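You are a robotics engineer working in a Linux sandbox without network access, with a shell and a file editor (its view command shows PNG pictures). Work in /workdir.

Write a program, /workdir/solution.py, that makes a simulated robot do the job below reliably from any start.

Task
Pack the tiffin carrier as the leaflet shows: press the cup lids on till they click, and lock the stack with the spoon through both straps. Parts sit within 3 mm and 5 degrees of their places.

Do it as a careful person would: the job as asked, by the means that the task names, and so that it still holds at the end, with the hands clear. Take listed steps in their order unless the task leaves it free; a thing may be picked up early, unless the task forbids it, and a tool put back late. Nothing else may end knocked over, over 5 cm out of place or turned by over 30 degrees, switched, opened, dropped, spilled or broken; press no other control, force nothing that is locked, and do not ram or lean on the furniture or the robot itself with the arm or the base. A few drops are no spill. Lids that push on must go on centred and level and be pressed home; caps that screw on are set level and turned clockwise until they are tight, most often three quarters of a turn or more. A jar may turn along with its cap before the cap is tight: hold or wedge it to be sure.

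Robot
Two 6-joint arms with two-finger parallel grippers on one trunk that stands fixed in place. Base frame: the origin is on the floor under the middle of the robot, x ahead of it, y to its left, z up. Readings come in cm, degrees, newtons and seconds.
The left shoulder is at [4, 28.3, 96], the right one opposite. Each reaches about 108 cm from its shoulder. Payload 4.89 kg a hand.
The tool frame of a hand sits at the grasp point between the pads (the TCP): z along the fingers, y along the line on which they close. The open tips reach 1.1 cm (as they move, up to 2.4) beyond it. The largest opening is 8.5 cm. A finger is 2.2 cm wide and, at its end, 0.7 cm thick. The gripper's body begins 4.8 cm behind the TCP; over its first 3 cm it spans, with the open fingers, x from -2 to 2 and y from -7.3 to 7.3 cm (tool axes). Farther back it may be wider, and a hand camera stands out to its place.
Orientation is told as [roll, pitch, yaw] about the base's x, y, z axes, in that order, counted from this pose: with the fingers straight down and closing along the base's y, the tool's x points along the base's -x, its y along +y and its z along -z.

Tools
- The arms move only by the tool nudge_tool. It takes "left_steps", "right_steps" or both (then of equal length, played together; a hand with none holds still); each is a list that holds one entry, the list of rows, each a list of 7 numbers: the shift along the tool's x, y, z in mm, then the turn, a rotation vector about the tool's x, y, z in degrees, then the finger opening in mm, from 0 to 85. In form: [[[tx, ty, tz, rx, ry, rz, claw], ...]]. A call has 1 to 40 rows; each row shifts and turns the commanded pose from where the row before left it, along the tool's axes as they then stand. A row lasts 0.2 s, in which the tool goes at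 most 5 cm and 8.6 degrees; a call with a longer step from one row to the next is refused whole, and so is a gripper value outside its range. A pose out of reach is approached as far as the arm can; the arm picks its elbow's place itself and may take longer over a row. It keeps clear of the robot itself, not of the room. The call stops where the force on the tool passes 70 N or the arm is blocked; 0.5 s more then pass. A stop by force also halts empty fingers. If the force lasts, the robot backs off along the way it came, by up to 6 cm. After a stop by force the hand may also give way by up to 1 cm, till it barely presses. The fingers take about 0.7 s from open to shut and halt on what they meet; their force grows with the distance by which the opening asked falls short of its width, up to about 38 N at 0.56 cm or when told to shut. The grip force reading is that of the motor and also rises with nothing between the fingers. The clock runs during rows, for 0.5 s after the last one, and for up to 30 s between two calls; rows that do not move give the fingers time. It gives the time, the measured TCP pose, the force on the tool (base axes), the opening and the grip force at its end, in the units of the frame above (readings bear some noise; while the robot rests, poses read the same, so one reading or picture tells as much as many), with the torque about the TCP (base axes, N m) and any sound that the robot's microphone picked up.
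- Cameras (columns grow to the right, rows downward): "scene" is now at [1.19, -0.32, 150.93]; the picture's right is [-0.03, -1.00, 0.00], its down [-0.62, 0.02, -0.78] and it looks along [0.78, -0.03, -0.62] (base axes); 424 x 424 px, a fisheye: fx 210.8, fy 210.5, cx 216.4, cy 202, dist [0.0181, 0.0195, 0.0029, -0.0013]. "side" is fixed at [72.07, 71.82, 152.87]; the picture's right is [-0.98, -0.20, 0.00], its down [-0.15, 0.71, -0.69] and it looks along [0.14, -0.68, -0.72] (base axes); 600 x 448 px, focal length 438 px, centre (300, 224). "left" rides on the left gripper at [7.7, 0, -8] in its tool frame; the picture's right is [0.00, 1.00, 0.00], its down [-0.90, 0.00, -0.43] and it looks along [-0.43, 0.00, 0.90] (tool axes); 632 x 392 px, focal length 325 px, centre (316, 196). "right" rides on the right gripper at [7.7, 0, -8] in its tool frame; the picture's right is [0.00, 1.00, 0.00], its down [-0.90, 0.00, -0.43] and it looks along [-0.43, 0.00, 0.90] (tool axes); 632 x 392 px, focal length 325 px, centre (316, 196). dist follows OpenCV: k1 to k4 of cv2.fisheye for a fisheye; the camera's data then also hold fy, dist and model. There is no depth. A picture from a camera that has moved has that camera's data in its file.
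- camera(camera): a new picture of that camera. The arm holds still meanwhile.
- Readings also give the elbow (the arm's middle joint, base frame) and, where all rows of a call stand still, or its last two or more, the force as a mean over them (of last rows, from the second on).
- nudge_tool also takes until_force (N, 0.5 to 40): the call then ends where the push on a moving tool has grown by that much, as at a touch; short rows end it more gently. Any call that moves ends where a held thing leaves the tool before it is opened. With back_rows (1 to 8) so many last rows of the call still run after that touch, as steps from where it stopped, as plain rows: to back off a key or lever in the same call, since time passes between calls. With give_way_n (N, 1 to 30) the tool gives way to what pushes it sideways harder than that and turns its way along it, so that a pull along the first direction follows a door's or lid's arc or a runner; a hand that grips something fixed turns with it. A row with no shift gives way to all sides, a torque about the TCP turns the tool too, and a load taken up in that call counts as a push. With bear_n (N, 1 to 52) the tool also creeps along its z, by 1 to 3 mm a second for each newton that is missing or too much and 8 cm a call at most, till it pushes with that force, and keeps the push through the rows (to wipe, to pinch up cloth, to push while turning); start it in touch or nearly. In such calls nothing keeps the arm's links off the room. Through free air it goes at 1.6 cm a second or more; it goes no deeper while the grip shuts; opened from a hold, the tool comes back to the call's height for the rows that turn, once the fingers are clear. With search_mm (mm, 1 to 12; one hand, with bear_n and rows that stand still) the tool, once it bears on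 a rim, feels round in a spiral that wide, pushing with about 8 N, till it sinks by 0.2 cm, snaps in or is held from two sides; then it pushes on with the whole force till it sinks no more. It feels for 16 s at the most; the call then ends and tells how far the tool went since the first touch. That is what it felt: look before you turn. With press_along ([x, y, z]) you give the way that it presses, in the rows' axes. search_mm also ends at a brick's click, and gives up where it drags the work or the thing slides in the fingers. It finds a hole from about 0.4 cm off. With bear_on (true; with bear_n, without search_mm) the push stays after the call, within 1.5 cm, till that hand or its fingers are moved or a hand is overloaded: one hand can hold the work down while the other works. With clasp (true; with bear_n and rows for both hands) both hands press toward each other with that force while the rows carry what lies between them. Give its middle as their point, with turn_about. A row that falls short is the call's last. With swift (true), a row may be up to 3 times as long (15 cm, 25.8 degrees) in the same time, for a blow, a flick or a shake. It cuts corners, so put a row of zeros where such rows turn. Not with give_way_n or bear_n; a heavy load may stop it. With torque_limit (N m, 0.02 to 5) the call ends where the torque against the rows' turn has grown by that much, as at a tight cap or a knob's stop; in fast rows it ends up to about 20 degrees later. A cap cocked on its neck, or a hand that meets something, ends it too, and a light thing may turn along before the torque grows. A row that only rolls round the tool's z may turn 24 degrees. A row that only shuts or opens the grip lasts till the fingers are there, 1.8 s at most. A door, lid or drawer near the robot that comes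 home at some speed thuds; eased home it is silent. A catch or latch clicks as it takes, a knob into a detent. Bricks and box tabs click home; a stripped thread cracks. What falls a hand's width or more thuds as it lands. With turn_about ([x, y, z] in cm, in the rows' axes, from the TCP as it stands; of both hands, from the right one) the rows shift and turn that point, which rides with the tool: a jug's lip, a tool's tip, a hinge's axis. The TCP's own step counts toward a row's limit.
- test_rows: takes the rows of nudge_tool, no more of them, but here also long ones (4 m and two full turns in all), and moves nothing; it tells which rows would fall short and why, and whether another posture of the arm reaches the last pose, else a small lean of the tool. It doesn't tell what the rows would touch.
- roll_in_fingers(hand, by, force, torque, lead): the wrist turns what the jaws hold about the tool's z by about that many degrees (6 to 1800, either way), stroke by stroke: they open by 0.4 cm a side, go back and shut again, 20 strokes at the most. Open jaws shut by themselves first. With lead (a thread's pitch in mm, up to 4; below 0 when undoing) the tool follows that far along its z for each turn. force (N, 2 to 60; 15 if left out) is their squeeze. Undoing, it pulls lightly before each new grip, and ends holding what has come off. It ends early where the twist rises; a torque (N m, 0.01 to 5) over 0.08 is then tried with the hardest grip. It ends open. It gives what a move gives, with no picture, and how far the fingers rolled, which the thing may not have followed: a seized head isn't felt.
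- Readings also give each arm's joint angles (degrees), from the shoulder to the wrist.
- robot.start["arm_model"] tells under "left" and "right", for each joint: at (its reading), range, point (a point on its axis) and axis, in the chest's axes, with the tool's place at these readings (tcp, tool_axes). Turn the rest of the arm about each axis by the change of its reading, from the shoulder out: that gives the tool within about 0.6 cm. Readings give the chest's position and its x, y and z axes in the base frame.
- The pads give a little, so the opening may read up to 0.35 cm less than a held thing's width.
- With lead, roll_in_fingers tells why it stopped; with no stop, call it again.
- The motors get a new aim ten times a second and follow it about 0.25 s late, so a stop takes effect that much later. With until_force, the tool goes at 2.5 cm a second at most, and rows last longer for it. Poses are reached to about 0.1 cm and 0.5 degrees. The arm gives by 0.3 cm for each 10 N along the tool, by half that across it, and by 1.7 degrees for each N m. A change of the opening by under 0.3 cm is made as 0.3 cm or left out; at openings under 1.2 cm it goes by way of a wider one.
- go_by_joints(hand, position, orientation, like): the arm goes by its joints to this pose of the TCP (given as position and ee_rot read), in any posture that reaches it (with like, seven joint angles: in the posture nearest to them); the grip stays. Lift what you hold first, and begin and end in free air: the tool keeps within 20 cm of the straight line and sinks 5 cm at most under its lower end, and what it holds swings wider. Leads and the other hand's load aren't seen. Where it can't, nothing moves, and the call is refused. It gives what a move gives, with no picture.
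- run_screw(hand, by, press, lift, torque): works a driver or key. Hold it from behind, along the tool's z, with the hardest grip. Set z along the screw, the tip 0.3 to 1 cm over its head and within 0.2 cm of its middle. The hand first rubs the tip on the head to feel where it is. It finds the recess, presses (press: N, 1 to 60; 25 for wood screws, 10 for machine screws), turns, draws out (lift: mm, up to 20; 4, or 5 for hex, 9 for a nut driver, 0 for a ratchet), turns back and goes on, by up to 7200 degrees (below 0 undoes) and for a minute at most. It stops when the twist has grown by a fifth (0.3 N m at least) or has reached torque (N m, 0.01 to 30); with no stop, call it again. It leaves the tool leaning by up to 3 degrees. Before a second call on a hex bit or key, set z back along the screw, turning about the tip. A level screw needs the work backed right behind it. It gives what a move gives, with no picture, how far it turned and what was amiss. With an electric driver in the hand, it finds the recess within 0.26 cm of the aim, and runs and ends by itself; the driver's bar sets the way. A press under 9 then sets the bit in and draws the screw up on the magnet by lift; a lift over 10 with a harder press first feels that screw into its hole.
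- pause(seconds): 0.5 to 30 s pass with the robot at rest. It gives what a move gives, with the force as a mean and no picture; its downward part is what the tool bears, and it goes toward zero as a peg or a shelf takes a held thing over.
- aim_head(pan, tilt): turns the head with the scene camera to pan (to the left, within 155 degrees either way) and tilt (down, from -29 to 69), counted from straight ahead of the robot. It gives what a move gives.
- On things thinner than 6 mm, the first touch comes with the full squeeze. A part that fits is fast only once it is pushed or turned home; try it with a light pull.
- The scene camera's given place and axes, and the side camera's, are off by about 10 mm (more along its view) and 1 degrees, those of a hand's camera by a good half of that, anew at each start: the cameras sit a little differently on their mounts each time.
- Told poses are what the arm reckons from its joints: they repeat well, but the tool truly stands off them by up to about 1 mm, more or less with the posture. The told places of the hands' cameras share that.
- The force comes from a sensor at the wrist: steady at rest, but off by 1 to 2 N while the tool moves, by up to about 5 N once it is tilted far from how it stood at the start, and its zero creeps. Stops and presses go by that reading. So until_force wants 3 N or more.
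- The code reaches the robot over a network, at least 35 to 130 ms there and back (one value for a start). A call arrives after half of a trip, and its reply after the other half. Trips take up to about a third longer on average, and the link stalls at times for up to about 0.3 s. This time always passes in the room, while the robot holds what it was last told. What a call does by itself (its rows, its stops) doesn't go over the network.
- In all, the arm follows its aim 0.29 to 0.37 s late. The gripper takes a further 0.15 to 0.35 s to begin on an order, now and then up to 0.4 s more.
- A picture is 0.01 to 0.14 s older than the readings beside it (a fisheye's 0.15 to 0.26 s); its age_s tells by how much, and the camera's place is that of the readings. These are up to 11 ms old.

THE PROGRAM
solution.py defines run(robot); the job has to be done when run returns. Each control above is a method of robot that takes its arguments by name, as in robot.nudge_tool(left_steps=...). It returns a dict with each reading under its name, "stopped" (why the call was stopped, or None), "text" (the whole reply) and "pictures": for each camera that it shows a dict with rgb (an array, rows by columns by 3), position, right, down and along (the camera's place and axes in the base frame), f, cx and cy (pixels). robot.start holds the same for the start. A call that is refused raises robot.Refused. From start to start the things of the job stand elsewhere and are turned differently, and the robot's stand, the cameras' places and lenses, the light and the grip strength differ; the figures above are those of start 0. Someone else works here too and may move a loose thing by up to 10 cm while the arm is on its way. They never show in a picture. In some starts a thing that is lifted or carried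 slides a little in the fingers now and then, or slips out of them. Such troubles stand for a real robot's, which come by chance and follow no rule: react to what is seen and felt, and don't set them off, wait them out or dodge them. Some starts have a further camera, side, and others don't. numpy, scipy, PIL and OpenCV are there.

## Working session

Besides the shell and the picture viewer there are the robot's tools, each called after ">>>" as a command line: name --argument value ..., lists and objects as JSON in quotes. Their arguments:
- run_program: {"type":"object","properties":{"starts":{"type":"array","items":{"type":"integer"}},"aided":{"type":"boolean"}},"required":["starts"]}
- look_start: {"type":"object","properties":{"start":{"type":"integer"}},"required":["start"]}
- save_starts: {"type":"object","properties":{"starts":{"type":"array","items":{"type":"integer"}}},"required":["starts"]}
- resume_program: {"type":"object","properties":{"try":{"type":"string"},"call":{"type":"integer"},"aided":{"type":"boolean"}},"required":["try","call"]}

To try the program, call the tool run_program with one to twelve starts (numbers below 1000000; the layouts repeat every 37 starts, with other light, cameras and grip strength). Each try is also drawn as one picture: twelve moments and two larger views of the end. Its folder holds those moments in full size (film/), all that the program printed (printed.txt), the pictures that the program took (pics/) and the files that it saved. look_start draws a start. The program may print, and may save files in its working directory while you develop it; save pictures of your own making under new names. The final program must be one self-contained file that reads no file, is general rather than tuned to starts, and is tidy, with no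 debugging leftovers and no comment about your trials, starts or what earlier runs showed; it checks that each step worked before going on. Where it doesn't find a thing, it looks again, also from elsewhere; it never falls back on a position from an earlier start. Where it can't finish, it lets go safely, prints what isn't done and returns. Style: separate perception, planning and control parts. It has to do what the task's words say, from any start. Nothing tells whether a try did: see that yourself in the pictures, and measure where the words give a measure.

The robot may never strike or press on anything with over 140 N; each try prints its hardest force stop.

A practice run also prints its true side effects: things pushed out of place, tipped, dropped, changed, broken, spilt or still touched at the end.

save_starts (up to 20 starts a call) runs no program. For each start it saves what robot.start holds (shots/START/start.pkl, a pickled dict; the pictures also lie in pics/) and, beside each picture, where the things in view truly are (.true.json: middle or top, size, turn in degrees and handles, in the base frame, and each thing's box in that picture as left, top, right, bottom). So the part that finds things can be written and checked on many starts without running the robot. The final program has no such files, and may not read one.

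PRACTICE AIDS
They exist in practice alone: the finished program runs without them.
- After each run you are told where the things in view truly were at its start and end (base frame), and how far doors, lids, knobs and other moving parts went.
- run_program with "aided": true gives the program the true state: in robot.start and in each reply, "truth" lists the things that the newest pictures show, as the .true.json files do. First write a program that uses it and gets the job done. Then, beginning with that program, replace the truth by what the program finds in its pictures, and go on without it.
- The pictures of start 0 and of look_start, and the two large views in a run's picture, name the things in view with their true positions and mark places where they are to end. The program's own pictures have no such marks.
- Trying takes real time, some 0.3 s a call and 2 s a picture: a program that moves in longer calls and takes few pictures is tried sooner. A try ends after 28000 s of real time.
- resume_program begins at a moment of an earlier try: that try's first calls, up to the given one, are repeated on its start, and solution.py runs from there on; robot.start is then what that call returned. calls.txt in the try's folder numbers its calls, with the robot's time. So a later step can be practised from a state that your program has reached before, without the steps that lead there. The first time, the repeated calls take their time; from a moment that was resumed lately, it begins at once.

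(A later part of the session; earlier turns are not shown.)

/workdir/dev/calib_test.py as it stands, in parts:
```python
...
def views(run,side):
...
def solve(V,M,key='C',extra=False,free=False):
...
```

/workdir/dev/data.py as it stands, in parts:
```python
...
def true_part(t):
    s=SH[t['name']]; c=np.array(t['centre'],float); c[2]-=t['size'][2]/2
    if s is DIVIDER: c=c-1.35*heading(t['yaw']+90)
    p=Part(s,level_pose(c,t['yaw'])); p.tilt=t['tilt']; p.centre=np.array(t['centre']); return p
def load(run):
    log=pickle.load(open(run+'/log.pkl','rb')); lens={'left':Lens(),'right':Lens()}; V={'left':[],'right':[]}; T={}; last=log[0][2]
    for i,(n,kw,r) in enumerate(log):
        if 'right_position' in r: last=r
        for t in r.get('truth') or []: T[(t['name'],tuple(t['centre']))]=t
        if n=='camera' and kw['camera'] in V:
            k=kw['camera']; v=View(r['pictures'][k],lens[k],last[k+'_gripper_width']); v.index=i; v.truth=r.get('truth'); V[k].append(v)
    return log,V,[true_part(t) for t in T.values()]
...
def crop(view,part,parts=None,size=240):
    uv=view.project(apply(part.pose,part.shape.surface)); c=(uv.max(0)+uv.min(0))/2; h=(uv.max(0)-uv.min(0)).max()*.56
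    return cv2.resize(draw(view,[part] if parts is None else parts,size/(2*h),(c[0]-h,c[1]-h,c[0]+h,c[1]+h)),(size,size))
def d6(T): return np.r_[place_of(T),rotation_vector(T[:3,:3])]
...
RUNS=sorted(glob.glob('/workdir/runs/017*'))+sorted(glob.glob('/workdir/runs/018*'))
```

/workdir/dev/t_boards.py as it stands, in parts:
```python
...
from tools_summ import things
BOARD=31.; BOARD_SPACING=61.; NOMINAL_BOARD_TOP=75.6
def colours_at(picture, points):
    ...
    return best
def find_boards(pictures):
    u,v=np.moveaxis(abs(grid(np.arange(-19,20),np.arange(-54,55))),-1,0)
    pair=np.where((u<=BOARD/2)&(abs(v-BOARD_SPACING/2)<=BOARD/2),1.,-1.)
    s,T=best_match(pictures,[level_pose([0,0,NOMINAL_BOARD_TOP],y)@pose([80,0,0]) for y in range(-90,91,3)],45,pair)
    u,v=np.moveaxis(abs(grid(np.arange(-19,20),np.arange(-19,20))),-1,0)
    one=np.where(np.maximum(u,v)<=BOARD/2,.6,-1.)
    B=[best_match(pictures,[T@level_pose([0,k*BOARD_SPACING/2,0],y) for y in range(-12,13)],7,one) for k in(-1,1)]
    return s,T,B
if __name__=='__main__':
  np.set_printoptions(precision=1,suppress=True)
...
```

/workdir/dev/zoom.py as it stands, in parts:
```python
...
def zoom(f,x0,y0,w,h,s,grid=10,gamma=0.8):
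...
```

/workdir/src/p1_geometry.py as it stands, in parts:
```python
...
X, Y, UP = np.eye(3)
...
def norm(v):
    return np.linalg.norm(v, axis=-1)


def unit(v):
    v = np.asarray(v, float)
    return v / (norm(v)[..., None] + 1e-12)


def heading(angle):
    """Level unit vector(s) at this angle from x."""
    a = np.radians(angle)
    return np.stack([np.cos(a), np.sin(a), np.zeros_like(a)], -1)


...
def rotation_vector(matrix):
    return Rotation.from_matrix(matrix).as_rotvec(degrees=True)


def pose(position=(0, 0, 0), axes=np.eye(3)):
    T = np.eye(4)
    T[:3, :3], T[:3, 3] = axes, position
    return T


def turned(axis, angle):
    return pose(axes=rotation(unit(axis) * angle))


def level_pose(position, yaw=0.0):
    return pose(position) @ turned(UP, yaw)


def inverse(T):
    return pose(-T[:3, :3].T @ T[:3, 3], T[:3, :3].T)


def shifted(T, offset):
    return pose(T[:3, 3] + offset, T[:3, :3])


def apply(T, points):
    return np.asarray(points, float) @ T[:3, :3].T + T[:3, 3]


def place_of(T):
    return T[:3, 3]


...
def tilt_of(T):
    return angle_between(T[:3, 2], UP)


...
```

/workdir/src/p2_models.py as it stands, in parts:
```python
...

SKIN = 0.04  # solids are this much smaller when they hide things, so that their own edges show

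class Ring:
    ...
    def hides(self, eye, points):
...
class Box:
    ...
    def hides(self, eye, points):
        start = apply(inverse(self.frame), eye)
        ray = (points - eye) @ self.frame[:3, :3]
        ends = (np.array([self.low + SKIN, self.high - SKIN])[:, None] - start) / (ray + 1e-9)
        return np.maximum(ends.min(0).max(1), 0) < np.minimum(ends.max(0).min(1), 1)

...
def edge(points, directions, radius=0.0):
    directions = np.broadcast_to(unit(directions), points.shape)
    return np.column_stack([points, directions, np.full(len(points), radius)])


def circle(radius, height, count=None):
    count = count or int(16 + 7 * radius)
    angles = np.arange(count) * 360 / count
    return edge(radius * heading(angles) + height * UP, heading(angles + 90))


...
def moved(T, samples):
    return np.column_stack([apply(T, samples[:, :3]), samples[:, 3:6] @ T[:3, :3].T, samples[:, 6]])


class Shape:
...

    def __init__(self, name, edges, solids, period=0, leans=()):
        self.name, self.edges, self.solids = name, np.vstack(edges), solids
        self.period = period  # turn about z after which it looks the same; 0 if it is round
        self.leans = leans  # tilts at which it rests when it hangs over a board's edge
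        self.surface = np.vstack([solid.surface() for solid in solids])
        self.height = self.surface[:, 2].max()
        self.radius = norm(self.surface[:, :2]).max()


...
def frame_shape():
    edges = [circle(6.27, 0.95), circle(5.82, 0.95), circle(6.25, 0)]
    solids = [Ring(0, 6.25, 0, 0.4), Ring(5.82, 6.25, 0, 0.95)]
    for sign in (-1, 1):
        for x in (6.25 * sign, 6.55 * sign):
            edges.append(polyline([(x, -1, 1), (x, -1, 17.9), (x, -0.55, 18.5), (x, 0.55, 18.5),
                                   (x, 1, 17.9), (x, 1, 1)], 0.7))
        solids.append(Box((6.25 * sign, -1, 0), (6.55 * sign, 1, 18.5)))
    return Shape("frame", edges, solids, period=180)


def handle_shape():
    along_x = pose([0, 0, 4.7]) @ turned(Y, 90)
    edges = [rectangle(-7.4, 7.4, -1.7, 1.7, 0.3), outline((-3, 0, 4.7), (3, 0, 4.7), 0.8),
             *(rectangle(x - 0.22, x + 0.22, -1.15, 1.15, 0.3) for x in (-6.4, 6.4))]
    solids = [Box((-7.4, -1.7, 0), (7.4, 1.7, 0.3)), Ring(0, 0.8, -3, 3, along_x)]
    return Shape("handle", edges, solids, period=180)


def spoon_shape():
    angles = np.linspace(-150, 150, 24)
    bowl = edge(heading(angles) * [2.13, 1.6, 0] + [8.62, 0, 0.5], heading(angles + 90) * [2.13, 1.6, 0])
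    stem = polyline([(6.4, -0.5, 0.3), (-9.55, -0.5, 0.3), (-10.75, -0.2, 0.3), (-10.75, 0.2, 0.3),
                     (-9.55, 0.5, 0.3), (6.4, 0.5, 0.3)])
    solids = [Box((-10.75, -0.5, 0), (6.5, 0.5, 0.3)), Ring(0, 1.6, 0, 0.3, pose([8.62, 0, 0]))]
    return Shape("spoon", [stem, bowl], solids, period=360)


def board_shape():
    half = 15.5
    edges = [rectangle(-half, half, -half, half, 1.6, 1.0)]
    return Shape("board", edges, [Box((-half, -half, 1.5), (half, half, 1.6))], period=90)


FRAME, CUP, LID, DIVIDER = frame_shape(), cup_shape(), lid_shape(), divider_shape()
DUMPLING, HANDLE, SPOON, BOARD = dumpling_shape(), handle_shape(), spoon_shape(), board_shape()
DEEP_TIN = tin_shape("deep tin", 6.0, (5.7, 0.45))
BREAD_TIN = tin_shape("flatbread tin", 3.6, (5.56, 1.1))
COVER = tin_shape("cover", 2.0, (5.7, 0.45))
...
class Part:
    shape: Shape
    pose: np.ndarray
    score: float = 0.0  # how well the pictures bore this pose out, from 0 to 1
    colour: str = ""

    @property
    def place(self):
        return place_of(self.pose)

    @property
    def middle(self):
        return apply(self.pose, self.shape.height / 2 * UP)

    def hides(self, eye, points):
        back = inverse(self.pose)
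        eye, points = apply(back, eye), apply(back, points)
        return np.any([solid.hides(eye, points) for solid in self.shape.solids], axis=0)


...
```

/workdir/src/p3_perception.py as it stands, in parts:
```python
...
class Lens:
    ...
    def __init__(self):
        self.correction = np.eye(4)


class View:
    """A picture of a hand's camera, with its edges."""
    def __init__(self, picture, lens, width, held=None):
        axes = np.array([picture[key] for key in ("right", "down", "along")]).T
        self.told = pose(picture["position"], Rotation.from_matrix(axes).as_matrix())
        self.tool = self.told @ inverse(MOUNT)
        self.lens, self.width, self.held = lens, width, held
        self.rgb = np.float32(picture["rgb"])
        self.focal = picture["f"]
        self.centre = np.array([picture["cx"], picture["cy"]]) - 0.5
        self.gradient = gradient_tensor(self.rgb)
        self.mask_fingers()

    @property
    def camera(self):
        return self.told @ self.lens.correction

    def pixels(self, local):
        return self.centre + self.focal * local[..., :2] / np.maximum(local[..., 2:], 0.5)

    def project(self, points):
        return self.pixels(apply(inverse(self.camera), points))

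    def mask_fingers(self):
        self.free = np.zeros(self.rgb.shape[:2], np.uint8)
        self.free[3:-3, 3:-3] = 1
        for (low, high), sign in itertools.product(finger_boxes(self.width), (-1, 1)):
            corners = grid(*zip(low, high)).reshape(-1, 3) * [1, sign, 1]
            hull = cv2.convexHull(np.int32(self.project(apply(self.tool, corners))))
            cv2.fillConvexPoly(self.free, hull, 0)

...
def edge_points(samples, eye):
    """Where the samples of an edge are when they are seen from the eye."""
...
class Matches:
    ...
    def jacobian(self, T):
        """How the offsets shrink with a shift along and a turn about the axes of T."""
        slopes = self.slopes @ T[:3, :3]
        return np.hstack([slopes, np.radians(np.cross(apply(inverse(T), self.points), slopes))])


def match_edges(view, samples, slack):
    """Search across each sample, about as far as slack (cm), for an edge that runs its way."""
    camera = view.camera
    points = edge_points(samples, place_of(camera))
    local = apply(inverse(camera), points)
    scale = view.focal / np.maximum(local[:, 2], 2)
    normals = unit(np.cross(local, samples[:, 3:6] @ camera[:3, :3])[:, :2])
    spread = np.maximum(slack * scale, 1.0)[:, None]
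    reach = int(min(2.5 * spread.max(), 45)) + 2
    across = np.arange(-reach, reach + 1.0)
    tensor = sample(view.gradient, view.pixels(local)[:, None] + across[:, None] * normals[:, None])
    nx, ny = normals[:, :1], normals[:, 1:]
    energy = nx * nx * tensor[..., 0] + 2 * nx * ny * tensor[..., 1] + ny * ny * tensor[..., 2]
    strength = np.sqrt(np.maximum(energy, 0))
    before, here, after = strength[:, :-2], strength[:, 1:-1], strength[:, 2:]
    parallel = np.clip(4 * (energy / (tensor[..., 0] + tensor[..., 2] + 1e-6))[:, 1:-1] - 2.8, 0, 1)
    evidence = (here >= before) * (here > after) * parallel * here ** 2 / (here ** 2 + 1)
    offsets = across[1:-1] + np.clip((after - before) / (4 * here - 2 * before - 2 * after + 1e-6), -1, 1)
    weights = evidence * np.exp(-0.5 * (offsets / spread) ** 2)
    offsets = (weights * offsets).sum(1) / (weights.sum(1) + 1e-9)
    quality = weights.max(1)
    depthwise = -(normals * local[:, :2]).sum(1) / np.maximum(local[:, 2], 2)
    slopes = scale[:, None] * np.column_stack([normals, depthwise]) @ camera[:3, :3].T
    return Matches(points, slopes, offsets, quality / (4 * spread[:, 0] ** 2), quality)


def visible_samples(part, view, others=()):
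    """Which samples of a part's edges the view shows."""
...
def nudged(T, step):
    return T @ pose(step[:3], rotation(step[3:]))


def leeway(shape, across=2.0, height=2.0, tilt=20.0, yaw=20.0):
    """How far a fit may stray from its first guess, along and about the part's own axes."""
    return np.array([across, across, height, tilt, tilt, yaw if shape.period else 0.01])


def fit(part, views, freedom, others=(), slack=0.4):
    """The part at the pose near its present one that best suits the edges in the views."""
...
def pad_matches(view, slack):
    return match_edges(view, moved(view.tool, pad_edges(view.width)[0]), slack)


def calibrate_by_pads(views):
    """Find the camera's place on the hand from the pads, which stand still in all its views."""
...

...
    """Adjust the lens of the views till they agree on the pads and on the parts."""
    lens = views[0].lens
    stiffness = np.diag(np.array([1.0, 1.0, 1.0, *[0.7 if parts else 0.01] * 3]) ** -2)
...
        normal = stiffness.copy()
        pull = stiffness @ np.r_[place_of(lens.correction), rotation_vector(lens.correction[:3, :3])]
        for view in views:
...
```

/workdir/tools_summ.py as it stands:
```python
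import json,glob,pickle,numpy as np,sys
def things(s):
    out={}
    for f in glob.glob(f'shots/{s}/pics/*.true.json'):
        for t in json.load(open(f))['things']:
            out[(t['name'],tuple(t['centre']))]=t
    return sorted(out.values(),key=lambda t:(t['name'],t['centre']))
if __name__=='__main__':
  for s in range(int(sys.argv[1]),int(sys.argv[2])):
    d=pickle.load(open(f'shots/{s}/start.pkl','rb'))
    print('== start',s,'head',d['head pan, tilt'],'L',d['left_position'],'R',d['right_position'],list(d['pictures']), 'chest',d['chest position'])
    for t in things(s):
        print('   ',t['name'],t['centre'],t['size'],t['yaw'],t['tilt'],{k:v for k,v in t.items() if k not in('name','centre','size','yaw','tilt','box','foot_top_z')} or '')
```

View /workdir/pics/m1.png

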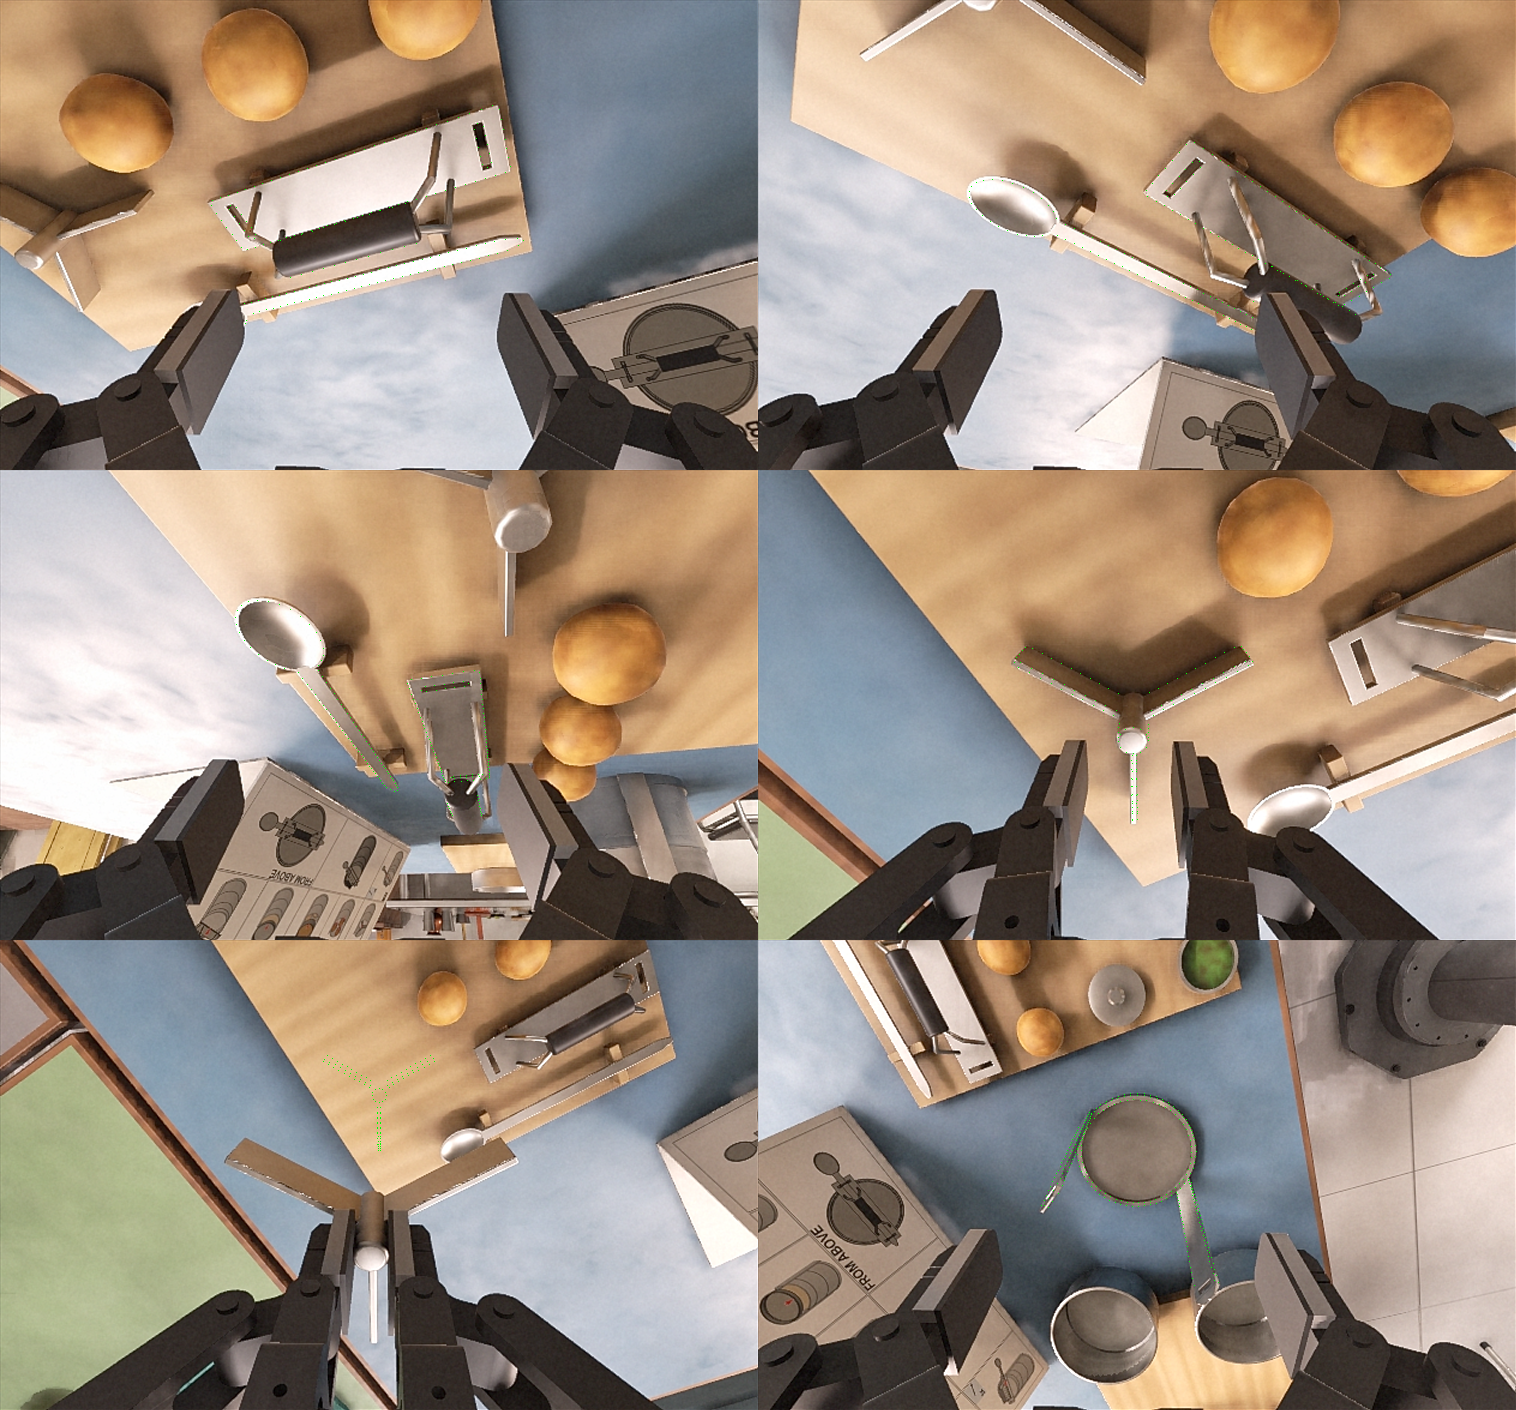

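```bash
cd /workdir; cat > /tmp/a.py <<'EOF'
exec(open('/workdir/dev/data.py').read())
ims=[]
for run,k in (('018_start18','left'),('018_start6','left')):
  log,V,P=load('runs/'+run); W=V[k]; print([v.width for v in W][:2])
  flat=[p for p in P if p.tilt<1 and p.shape in (CUP,LID,DEEP_TIN,BREAD_TIN,COVER,FRAME) and sum(norm(place_of(v.camera)-p.place)<46 for v in W)>=4]
  for f in (318,321.5,329,325.3):
    for v in W: v.focal=f
    calibrate_by_pads(W); fits=[fit(p,W,leeway(p.shape)) for p in flat]
    calibrate(W,fits); fits=[fit(p,W,leeway(p.shape),slack=.4) for p in flat]; print(run,f,d6(W[0].lens.correction),np.array([q.score for q in fits]),np.array([(q.place-p.place)[2] for p,q in zip(flat,fits)]),[p.shape.name[0] for p in flat],np.mean([pad_matches(v,.01).quality for v in W]).round(2))
  for dz in (-.8,-.6,-.4,-.2,0,.2): print(dz,np.array([fit(Part(p.shape,shifted(p.pose,dz*UP)),W,leeway(p.shape,height=.005,tilt=.01),slack=.15).score for p in flat]))
  ims.append(np.hstack([crop(v,fits[1],size=380) for v in W[:6] if visible_samples(fits[1],v).mean()>.4][:4]))
cv2.imwrite('pics/m1.png',np.vstack(ims))
EOF
python /tmp/a.py
```

```text
[8.52, 8.52]
018_start18 318 [-0.13 -0.26 -1.2   0.22 -0.37  0.09] [0.64 0.64 0.64 0.63] [-0.18 -0.15 -0.04 -0.11] ['f', 'd', 'f', 'd'] 0.78
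018_start18 321.5 [-0.13 -0.24 -1.32  0.36 -0.36  0.09] [0.64 0.64 0.67 0.62] [-0.48 -0.37 -0.28 -0.36] ['f', 'd', 'f', 'd'] 0.8
018_start18 329 [-0.16 -0.19 -1.59  0.72 -0.27  0.02] [0.57 0.59 0.63 0.56] [-0.98 -0.92 -0.89 -0.92] ['f', 'd', 'f', 'd'] 0.81
018_start18 325.3 [-0.14 -0.22 -1.46  0.52 -0.33  0.05] [0.61 0.62 0.65 0.59] [-0.77 -0.62 -0.58 -0.62] ['f', 'd', 'f', 'd'] 0.8
-0.8 [0.61 0.57 0.6  0.52]
-0.6 [0.59 0.61 0.66 0.56]
-0.4 [0.52 0.57 0.63 0.54]
-0.2 [0.48 0.49 0.54 0.47]
0 [0.49 0.44 0.44 0.42]
0.2 [0.48 0.4  0.4  0.37]
[8.53, 8.53]
018_start6 318 [ 0.12 -0.56  0.05 -0.86 -0.34  0.51] [0.51 0.62 0.56] [0.3  0.58 0.44] ['f', 'd', 'f'] 0.68
018_start6 321.5 [ 0.12 -0.55 -0.05 -0.72 -0.33  0.53] [0.56 0.64 0.59] [0.24 0.36 0.26] ['f', 'd', 'f'] 0.72
018_start6 329 [ 0.11 -0.51 -0.3  -0.39 -0.28  0.45] [0.59 0.64 0.59] [-0.15 -0.11 -0.28] ['f', 'd', 'f'] 0.76
018_start6 325.3 [ 0.12 -0.53 -0.17 -0.54 -0.31  0.49] [0.6  0.65 0.59] [ 0.09  0.12 -0.01] ['f', 'd', 'f'] 0.77
-0.8 [0.46 0.36 0.39]
-0.6 [0.47 0.41 0.43]
-0.4 [0.48 0.47 0.5 ]
-0.2 [0.51 0.54 0.55]
0 [0.58 0.63 0.6 ]
0.2 [0.59 0.63 0.55]
```

View /workdir/pics/m1.png

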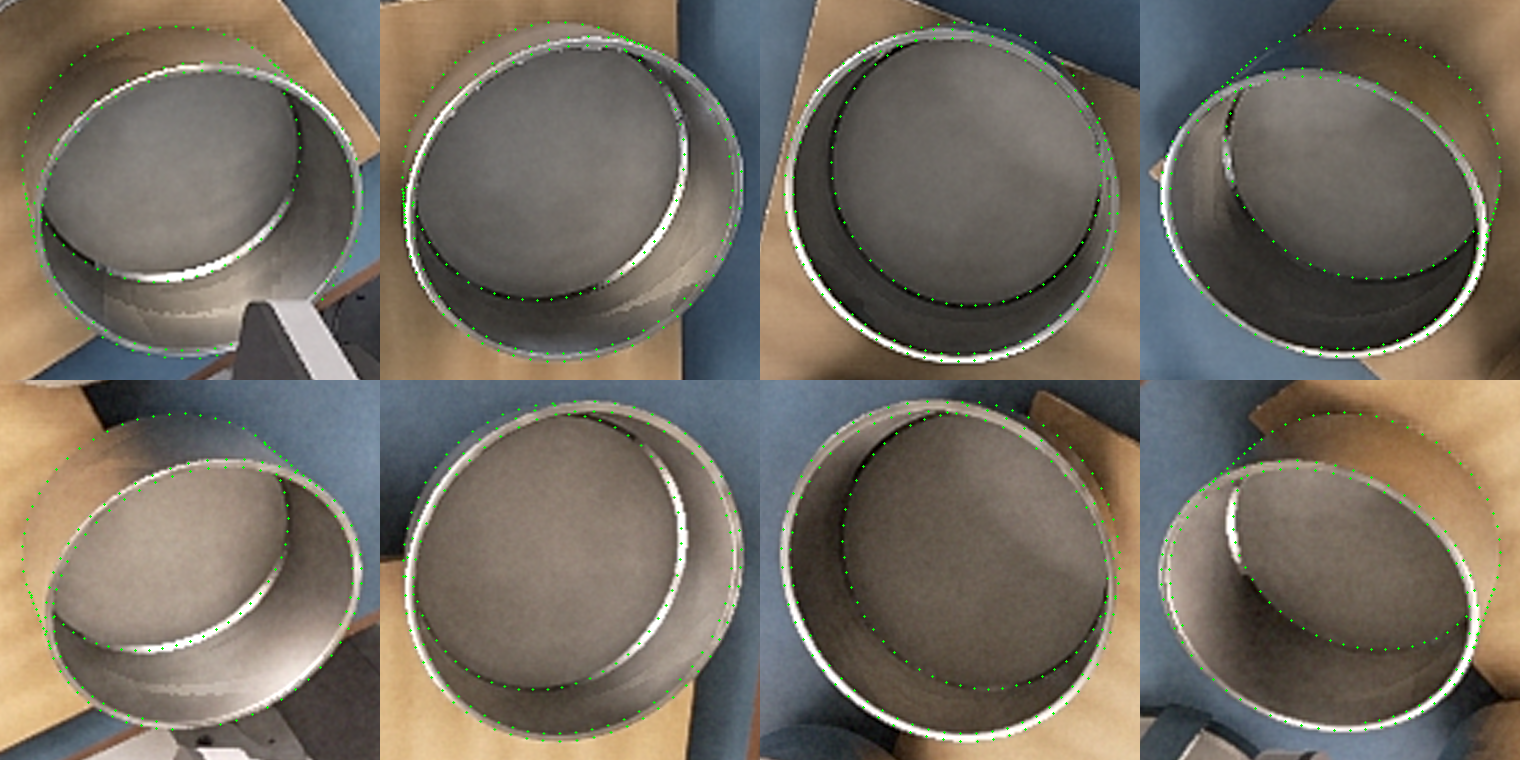

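```bash
cd /workdir; cp src/p3_perception.py /tmp/p3_old.py; python - <<'EOF'
s=open('src/p3_perception.py').read()
s=s.replace('''        self.correction = np.eye(4)
''','''        self.correction = np.eye(4)
        self.zoom = 0.0  # per cent by which the focal length is longer than told
        self.k=0.
''')
s=s.replace("self.focal = picture[\"f\"]","self.told_focal = picture[\"f\"]")
s=s.replace('''    def pixels(self, local):
        return self.centre + self.focal * local[..., :2] / np.maximum(local[..., 2:], 0.5)
''','''    @property
    def focal(self):
        return self.told_focal * (1 + self.lens.zoom / 100)

    def pixels(self, local):
        x=local[..., :2] / np.maximum(local[..., 2:], 0.5)
        return self.centre + self.focal * x*(1+self.lens.k/100*np.minimum((x*x).sum(-1,keepdims=True),2))
''')
s=s.replace('''def match_edges(''','''    def lens_jacobian(self, view):
        """How the offsets grow with a shift and a turn of the camera, and with its zoom."""
        J = self.jacobian(view.camera)
        q=apply(inverse(view.camera), self.points)
        z=J[:, 2] * q[:, 2] / 100
        return np.column_stack([J, z, z*((q[:,:2]/q[:,2:])**2).sum(1)])


def match_edges(''').replace('''slopes))])


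    def lens''','''slopes))])

    def lens''')
a=s.index('def calibrate(views')
s=s[:a]+'''ZS,KS=1.,.001
def calibrate(views, parts, slack=0.5):
    """Adjust the lens of the views till they agree on the pads and on the parts."""
    lens = views[0].lens
    stiffness = np.diag(np.array([1.0, 1.0, 1.0, *([0.7] * 3 + [ZS,KS] if parts else [0.01] * 5)]) ** -2)
    for spread in np.geomspace(slack, 0.06, 9):
        parts = [fit(part, views, leeway(part.shape), slack=spread) for part in parts]
        normal = stiffness.copy()
        pull = stiffness @ np.r_[place_of(lens.correction), rotation_vector(lens.correction[:3, :3]), lens.zoom,lens.k]
        for view in views:
            match = pad_matches(view, min(spread, 0.1))
            J = match.lens_jacobian(view)
            weighted = J.T * match.quality / (2 * len(views))
            normal += weighted @ J
            pull += weighted @ match.offsets
        for part in parts:
            joint, joint_pull = np.zeros((14, 14)), np.zeros(14)
            joint[8:, 8:] = np.diag(leeway(part.shape) ** -2)
            for view in views:
                chosen = visible_samples(part, view)
                if chosen.sum() >= 8:
                    match = match_edges(view, moved(part.pose, part.shape.edges[chosen]), spread)
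                    J = np.hstack([match.lens_jacobian(view), match.jacobian(part.pose)])
                    joint += J.T * match.weights @ J
                    joint_pull += J.T * match.weights @ match.offsets
            coupling = joint[:8, 8:] @ np.linalg.inv(joint[8:, 8:])
            normal += joint[:8, :8] - coupling @ joint[8:, :8]
            pull += joint_pull[:8] - coupling @ joint_pull[8:]
        step = -np.linalg.solve(normal, pull)
        lens.correction, lens.zoom = nudged(lens.correction, step[:6]), lens.zoom + step[6]; lens.k+=step[7]
        for view in views:
            view.mask_fingers()
'''
open('src/p3_perception.py','w').write(s)
EOF
cat > /tmp/a.py <<'EOF'
exec(open('/workdir/dev/data.py').read())
A=[]
for run in RUNS[int(sys.argv[1])::2]:
    log,V,P=load(run)
    for k,W in V.items():
        if not W: continue
        flat=[p for p in P if p.tilt<1 and p.shape in (CUP,LID,DEEP_TIN,BREAD_TIN,COVER,FRAME) and sum(norm(place_of(v.camera)-p.place)<46 for v in W)>=4]
        calibrate_by_pads(W); fits=[fit(p,W,leeway(p.shape)) for p in flat]; row=[]
        for ZS,KS,sl in((.001,.001,.5),(2,.001,.25),(2,2,.2)):
            calibrate(W,fits,sl); fits=[fit(p,W,leeway(p.shape),slack=.4) for p in flat]
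            row.append([W[0].lens.zoom,W[0].lens.k,np.mean([q.score for q in fits]),np.median([(q.place-p.place)[2] for p,q in zip(flat,fits)])])
        print(run[18:].ljust(8),k[0],*np.array(row)); A.append(row)
print(np.mean(A,0),np.std(A,0))
EOF
export OMP_NUM_THREADS=1; python /tmp/a.py 0 > /tmp/o0 & python /tmp/a.py 1 > /tmp/o1; wait; cat /tmp/o0 /tmp/o1
```

```text
start0   l [-0.   -0.    0.67  0.14] [-0.18 -0.    0.67  0.18] [-0.12 -0.23  0.67  0.19]
start0   r [ 0.   -0.    0.66  0.01] [ 0.25 -0.    0.66 -0.04] [ 0.27 -0.12  0.66 -0.03]
start22  l [-0.   -0.    0.68  0.18] [-0.46 -0.    0.68  0.29] [-0.43 -0.15  0.68  0.3 ]
start22  r [ 0.   -0.    0.59 -0.08] [ 0.19 -0.    0.59 -0.12] [ 0.23 -0.22  0.59 -0.1 ]
start11  l [-0.   -0.    0.7   0.12] [-0.11 -0.    0.7   0.15] [-0.11 -0.18  0.7   0.17]
start11  r [ 0.   -0.    0.73  0.05] [ 0.05 -0.    0.73  0.04] [ 0.07 -0.18  0.73  0.05]
start18  l [-0.   -0.    0.62 -0.62] [-2.09 -0.    0.64 -0.16] [-2.35 -0.47  0.64 -0.05]
start18  r [ 0.   -0.    0.62 -0.08] [ 0.31 -0.    0.62 -0.14] [ 0.31 -0.3   0.62 -0.1 ]
start21  l [-0.   -0.    0.67  0.09] [-0.36 -0.    0.67  0.18] [-0.32 -0.12  0.67  0.19]
start21  r [-0.    0.    0.64 -0.11] [-0.03  0.    0.64 -0.1 ] [-0.03 -0.01  0.64 -0.1 ]
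start4   l [-0.   -0.    0.66  0.09] [-0.09 -0.    0.66  0.11] [-0.09 -0.02  0.66  0.12]
start4   r [-0.   -0.    0.65 -0.13] [-0.02 -0.    0.65 -0.13] [-0.01 -0.01  0.65 -0.13]
start6   l [0.   0.   0.61 0.09] [ 0.23 -0.    0.61  0.05] [ 0.24 -0.02  0.61  0.06]
start6   r [ 0.   -0.    0.63 -0.11] [ 0.06 -0.    0.63 -0.12] [ 0.04 -0.07  0.63 -0.11]
start8   l [ 0.   -0.    0.68  0.13] [ 0.03 -0.    0.68  0.13] [ 0.07 -0.22  0.68  0.14]
start8   r [ 0.   -0.    0.68 -0.07] [ 0.09 -0.    0.68 -0.09] [ 0.11 -0.29  0.68 -0.05]
[[-0.   -0.    0.66 -0.02]
 [-0.13 -0.    0.66  0.01]
 [-0.13 -0.16  0.66  0.03]] [[0.   0.   0.03 0.19]
 [0.55 0.   0.03 0.14]
 [0.6  0.12 0.03 0.13]]
start1   r [-0.   -0.    0.66 -0.  ] [-0.22 -0.    0.66  0.04] [-0.19 -0.13  0.66  0.05]
start10  l [-0.   -0.    0.63  0.06] [-0.07 -0.    0.63  0.08] [-0.06 -0.08  0.63  0.09]
start10  r [ 0.   -0.    0.7   0.01] [ 0.12 -0.    0.7  -0.01] [ 0.14 -0.24  0.7   0.01]
start12  l [-0.   -0.    0.63  0.07] [-0.16 -0.    0.63  0.11] [-0.14 -0.33  0.63  0.15]
start12  r [ 0.   -0.    0.7  -0.06] [ 0.21 -0.    0.7  -0.11] [ 0.18 -0.17  0.7  -0.09]
start2   l [-0.   -0.    0.68  0.05] [-0.13 -0.    0.68  0.08] [-0.1  -0.42  0.69  0.12]
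start2   r [ 0.   -0.    0.68 -0.06] [ 0.56 -0.    0.68 -0.18] [ 0.52 -0.38  0.68 -0.13]
start3   l [-0.   -0.    0.66  0.09] [-0.28 -0.    0.67  0.16] [-0.26 -0.15  0.67  0.17]
start3   r [ 0.   -0.    0.71 -0.06] [ 0.06 -0.    0.71 -0.07] [ 0.05 -0.23  0.71 -0.04]
start5   l [0.   0.   0.58 0.12] [0.19 0.   0.58 0.09] [0.19 0.02 0.58 0.09]
start5   r [-0.    0.    0.69 -0.08] [-0.17  0.    0.69 -0.04] [-0.21  0.15  0.69 -0.06]
start7   l [ 0.   -0.    0.65  0.03] [ 0.12 -0.    0.65  0.01] [ 0.14 -0.12  0.65  0.02]
start7   r [ 0.   -0.    0.68 -0.1 ] [ 0.09 -0.    0.68 -0.12] [ 0.08 -0.12  0.68 -0.11]
[[-0.   -0.    0.67  0.01]
 [ 0.02 -0.    0.67  0.  ]
 [ 0.03 -0.17  0.67  0.02]] [[0.   0.   0.03 0.07]
 [0.22 0.   0.03 0.1 ]
 [0.21 0.15 0.03 0.1 ]]
```

```bash
cd /workdir; python - <<'EOF'
s=open('src/p3_perception.py').read()
s=s.replace("        self.k=0.\n","")
s=s.replace('''        x=local[..., :2] / np.maximum(local[..., 2:], 0.5)
        return self.centre + self.focal * x*(1+self.lens.k/100*np.minimum((x*x).sum(-1,keepdims=True),2))
''','''        return self.centre + self.focal * local[..., :2] / np.maximum(local[..., 2:], 0.5)
''')
s=s.replace('''        q=apply(inverse(view.camera), self.points)
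        z=J[:, 2] * q[:, 2] / 100
        return np.column_stack([J, z, z*((q[:,:2]/q[:,2:])**2).sum(1)])
''','''        return np.column_stack([J, J[:, 2] * apply(inverse(view.camera), self.points)[:, 2] / 100])
''')
s=s.replace("ZS,KS=1.,.001\n","").replace("[0.7] * 3 + [ZS,KS] if parts else [0.01] * 5)]) ** -2)","[0.7] * 4 if parts else [0.01] * 4)]) ** -2)").replace("lens.zoom,lens.k]","lens.zoom]").replace("; lens.k+=step[7]","")
s=s.replace("(14, 14)), np.zeros(14)","(13, 13)), np.zeros(13)").replace("8:","7:").replace(":8",":7").replace(">= 7:",">= 8:")
s+='''

class EdgeVolume:
    """The edges of several views, traced back into a block of space over the table."""

    CELL = 0.3

    def __init__(self, views, centre, half_size, height):
        self.count = int(half_size / self.CELL)
        self.origin = centre @ pose([-self.count * self.CELL, -self.count * self.CELL, 0])
        side, levels = 2 * self.count + 1, int(height / self.CELL) + 2
        total = np.zeros((levels, side, side, 7), np.float32)
        for view in views:
            forms = self.edge_forms(view, 0.25 * view.focal / norm(place_of(view.camera) - place_of(centre)))
            to_camera = inverse(view.camera) @ self.origin
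            pinhole = np.array([[view.focal, 0, view.centre[0]], [0, view.focal, view.centre[1]], [0, 0, 1]])
            for level in range(levels):
                cells = np.column_stack([to_camera[:3, 1] * self.CELL, to_camera[:3, 0] * self.CELL,
                                         apply(to_camera, level * self.CELL * UP)])
                total[level] += cv2.warpPerspective(forms, pinhole @ cells, (side, side),
                                                    flags=cv2.INTER_NEAREST | cv2.WARP_INVERSE_MAP)
        forms = total[..., :6] / np.maximum(total[..., 6:], min(3, len(views)))
        self.forms = np.ascontiguousarray(np.moveaxis(forms, -1, 1))

    def edge_forms(self, view, blur):
        """For each pixel, a quadratic form that is high for a direction along the edge seen there."""
        xx, xy, yy = np.moveaxis(view.gradient, -1, 0)
        energy, angle = np.hypot(xx - yy, 2 * xy), np.arctan2(2 * xy, xx - yy) / 2
        size = 100 * np.sqrt(np.minimum(energy, 9e4))
        thin = cv2.Canny(np.int16(size * np.cos(angle)), np.int16(size * np.sin(angle)), 40, 40, L2gradient=True)
        v, u = np.nonzero(thin * view.free)
        rays = np.column_stack([(np.column_stack([u, v]) - view.centre) / view.focal, np.ones(len(u))])
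        across = unit(np.cross(rays, heading(np.degrees(angle[v, u]) + 90)))
        along = unit(np.cross(across, rays))
        axes = view.camera[:3, :3].T @ self.origin[:3, :3]
        strength = 2.5 * blur * energy[v, u] / (energy[v, u] + 1)
        forms = np.zeros((*thin.shape, 7), np.float32)
        forms[v, u, :6] = strength[:, None] * (self.products(along @ axes) - self.products(across @ axes))
        forms = cv2.GaussianBlur(forms, (0, 0), blur)
        forms[..., 6] = view.free
        return forms

    @staticmethod
    def products(v):
        return v[:, [0, 1, 2, 0, 0, 1]] * v[:, [0, 1, 2, 1, 2, 2]] * [1, 1, 1, 2 ** 0.5, 2 ** 0.5, 2 ** 0.5]

    def sweep(self, shape, stance):
        """How well the shape's top edges match at each cell, if it stands like this over the cell."""
        samples, eye = moved(stance, shape.edges), 1000 * UP
        points = edge_points(samples, eye)
        cells = np.round(points / self.CELL).astype(int)
        usable = ~Part(shape, stance).hides(eye, points) & (abs(samples[:, 5]) < 0.8)
        chosen = np.nonzero(usable & (cells[:, 2] >= 0) & (cells[:, 2] < len(self.forms)))[0]
        chosen = chosen[::len(chosen) // 40 + 1]
        side = 2 * self.count + 1
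        score = np.zeros((side, side), np.float32)
        for (i, j, level), factors in zip(cells[chosen], self.products(samples[chosen, 3:6])):
            target = score[max(0, -i):side - max(0, i), max(0, -j):side - max(0, j)]
            for form, factor in zip(self.forms[level], np.float32(factors / len(chosen))):
                if abs(factor) > 0.003:
                    target += factor * form[max(0, i):side + min(0, i), max(0, j):side + min(0, j)]
        return score

    def guesses(self, shape, stances, count):
        """The most likely poses of the shape, each at a different spot."""
        scores = np.array([self.sweep(shape, stance) for stance in stances])
        best, found = scores.max(0), []
        for _ in range(count):
            i, j = np.unravel_index(best.argmax(), best.shape)
            cv2.circle(best, (int(j), int(i)), int(1.2 / self.CELL), -1.0, -1)
            found.append(self.origin @ shifted(stances[scores[:, i, j].argmax()], self.CELL * np.array([i, j, 0])))
        return found


def stances_of(shape):
    """The ways in which the shape may rest on the table, on a board or over a board's edge."""
    yaws = np.arange(0, shape.period, 60 / shape.radius) if shape.period else [0]
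    stances = [level_pose(height * UP, yaw) for height in shape.rests for yaw in yaws]
    for lean, way, yaw in itertools.product(shape.leans, range(0, 360, 45), yaws):
        T = turned(heading(way), lean) @ turned(UP, yaw)
        stances.append(shifted(T, -apply(T, shape.surface)[:, 2].min() * UP))
    return stances


def lowest(part):
    return apply(part.pose, part.shape.surface)[:, 2].min()


def overlap(a, b):
    """The share of the smaller part's plan that the other part covers."""
    plans = [{tuple(cell) for cell in np.round(apply(part.pose, part.shape.surface)[:, :2])} for part in (a, b)]
    return len(plans[0] & plans[1]) / min(map(len, plans))
'''
open('src/p3_perception.py','w').write(s)
s=open('src/p2_models.py').read()
s=s.replace("period=0, leans=()):","period=0, leans=(), rests=(0, BOARD_THICKNESS)):").replace("        self.surface = np.vstack([solid","        self.rests = rests  # heights over the table at which it may lie level\n        self.surface = np.vstack([solid")
s=s.replace("SKIN = 0.04","BOARD_SIZE, BOARD_THICKNESS, BOARD_SPACING = 31.0, 1.6, 61.0\nSKIN = 0.04")
s=s.replace('"handle", edges, solids, period=180)','"handle", edges, solids, period=180, rests=(0, 1.6, 2.4))').replace('solids, period=360)','solids, period=360, rests=(0.2, 1.8, 2.8))').replace('"frame", edges, solids, period=180)','"frame", edges, solids, period=180, rests=[0])').replace("period=90)","period=90, rests=[0])")
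s=s.replace("[8.62, 0, 0.5]","[8.62, 0, 0.3]")
open('src/p2_models.py','w').write(s)
s=open('dev/data.py').read()
s=s.replace("    if s is DIVIDER","    if s is SPOON: c[2]+=.5\n    if s is DIVIDER")
open('dev/data.py','w').write(s)
EOF
grep -n "7:\|:7" src/p3_perception.py
cat > dev/t_find.py <<'EOF'
exec(open('/workdir/dev/data.py').read())
src=open('dev/t_boards.py').read(); ns=dict(globals()); exec(src[src.index('BOARD=31'):src.index("if __name__")],ns)
N={FRAME:1,CUP:3,LID:3,DIVIDER:1,DUMPLING:3,HANDLE:1,SPOON:1,DEEP_TIN:2,BREAD_TIN:1,COVER:1,BOARD:1}
for run in RUNS[int(sys.argv[1])::2]:
    log,V,P=load(run); _,T,B=ns['find_boards']([p for k,p in log[0][2]['pictures'].items() if k!='side'])
    for W in V.values():
        if W: calibrate_by_pads(W)
    allv=sorted(V['left']+V['right'],key=lambda v:v.index); out=[]; t=time.time()
    for W,c,half,shapes in ((allv[:8],B[0][1],32,(CUP,LID,DIVIDER,DUMPLING,HANDLE,SPOON)),(allv[8:16],B[1][1],36,(DEEP_TIN,BREAD_TIN,COVER)),(allv[6:8]+allv[14:16],T,26,(FRAME,))):
        vol=EdgeVolume(W,shifted(c,-1.6*UP),half,9)
        for sh in shapes:
            C=[fit(Part(sh,g),W,leeway(sh),slack=.5) for g in vol.guesses(sh,stances_of(sh),N[sh]*2+3)]
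            good={};bad=[0]
            for n,q in enumerate(C):
                m=[p for p in P if p.shape is sh and norm(apply(q.pose,[0,1.35*(sh is DIVIDER)*0,0])[:2]-p.place[:2])<(.6 if p.tilt<3 else 2.2) and abs(q.place[2]-p.place[2])<(.5 if p.tilt<3 else 1.5) and (sh is DUMPLING or abs(tilt_of(q.pose)-p.tilt)<9)]
                if m: good[id(m[0])]=max(good.get(id(m[0]),(0,0)),(q.score,n))
                else: bad.append(q.score)
            miss=[p for p in P if p.shape is sh and id(p) not in good]
            out.append(f"{sh.name[:4]} "+','.join('%d'%(100*s)+('' if n<N[sh] else f'#{n}') for s,n in good.values())+'/%d'%(100*sorted(bad)[-1])+(',%d'%(100*sorted(bad)[-2]) if sh is LID else '')+(' MISS%s'%[p.tilt for p in miss] if miss else ''))
    print(run[18:],' '.join(out),'%.0fs'%(time.time()-t))
EOF
export OMP_NUM_THREADS=1; python dev/t_find.py 0 > /tmp/o0 & python dev/t_find.py 1 > /tmp/o1; wait; cat /tmp/o0 /tmp/o1
```

```text
211:            joint[7:, 7:] = np.diag(leeway(part.shape) ** -2)
219:            coupling = joint[:7, 7:] @ np.linalg.inv(joint[7:, 7:])
220:            normal += joint[:7, :7] - coupling @ joint[7:, :7]
221:            pull += joint_pull[:7] - coupling @ joint_pull[7:]
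start0 cup 70,67,65#3/0 lid 60,61/61,32 divi 50/0 dump 57#3,63#4,49#6/70 hand 78/55 spoo 83/48 deep 44,43/39 flat 48#1/47 cove 51/48 fram 37#1/17 3s
start22 cup /52 MISS[0, 32, 0] lid /47,47 MISS[0, 0] divi /29 MISS[22] dump 40/62 MISS[0, 0] hand /53 MISS[0] spoo /64 MISS[0] deep 62,59/51 flat 67/48 cove 60/39 fram 51#2/32 3s
start11 cup 65,62,58/0 lid 60,51#4/54,50 divi 51#1/24 dump 53#3,54#4/59 MISS[0] hand 61/43 spoo 60#3/50 deep 64,61#6/0 flat 61#1/57 cove 63/48 fram 35/35 3s
start18 cup 35,33,33/33 lid 26/25,22 MISS[51] divi 33#3/31 dump 34#4,29#6/39 MISS[0] hand 36/30 spoo /38 MISS[0] deep 47,49/40 flat 49/44 cove 48/41 fram 31#4/23 3s
start21 cup 66#4,63,69/0 lid 61,54/58,24 divi 50/26 dump 49#3,46#4,50#5/70 hand 65/46 spoo /57 MISS[0] deep 46,49/44 flat 51#1/49 cove 54/40 fram 41/19 3s
start4 cup 46,44#7/45 MISS[0] lid 40/39,38 MISS[38] divi /47 MISS[0] dump /49 MISS[0, 0, 0] hand 54/43 spoo /57 MISS[0] deep 58,56/0 flat 56/39 cove 55#2/47 fram 44/21 3s
start6 cup 43,43,43/39 lid 35,33/38,31 divi 42/22 dump 37#3,29#4,34#5/53 hand 41/33 spoo /64 MISS[0] deep 47,48/38 flat 39#2/50 cove /55 MISS[0] fram 26/30 4s
start8 cup 45,43/42 MISS[36] lid 36/34,34 MISS[0] divi 42/36 dump 40,44#3,26#4/42 hand 40/30 spoo /55 MISS[0] deep 58,55/48 flat 55/52 cove 58/46 fram 39#2/38 4s
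start1 cup 43#7/48 MISS[0, 0] lid /35,34 MISS[0, 0] divi 40#4/42 dump 40#3,38#4,38#5/46 hand 38/37 spoo /52 MISS[0] deep 48/47 MISS[0] flat 45#1/47 cove 54/46 fram 35/28 3s
start10 cup 58,59,58/33 lid 53,41#6/51,48 divi 54/22 dump 59#3,50#4,49#5/60 hand 60/44 spoo 64/47 deep 55,58/45 flat 53#1/49 cove 56/47 fram 31/24 3s
start12 cup 48,46,49/0 lid 37#3,35#6/37,31 divi 44/23 dump 42#3,34#4,31#5/48 hand 45/34 spoo 42/58 deep 48,43/0 flat 36#3/45 cove 50/44 fram 27#3/32 3s
start2 cup 69#6,67,64#3/0 lid 51#7,58/61,30 divi 58#1/21 dump 51#3,54#4,51#5/63 hand 66/53 spoo /55 MISS[0] deep 65,63#6/54 flat 69#1/60 cove 67/50 fram 37#4/30 4s
start3 cup 42,38,37/36 lid 29,25/30,25 divi 35/28 dump 27#3/35 MISS[0, 0] hand 35#4/38 spoo /44 MISS[0] deep 59#5,55/49 flat 57#1/51 cove 58/55 fram 32#1/30 4s
start5 cup 45,45,44#7/0 lid 37,31/34,33 divi 39/0 dump 35#3,42#4,33#5/48 hand 43/29 spoo /47 MISS[0] deep 57,54/47 flat 60#1/50 cove 58/46 fram 25#2/25 3s
start7 cup 62#6,62#5,56#4/55 lid 58/33,32 MISS[53] divi 54/21 dump 54#3,58#4,56#5/64 hand 67/50 spoo /45 MISS[0] deep 58#4,56#5/50 flat 60#1/53 cove 62/60 fram 28/31 4s
```

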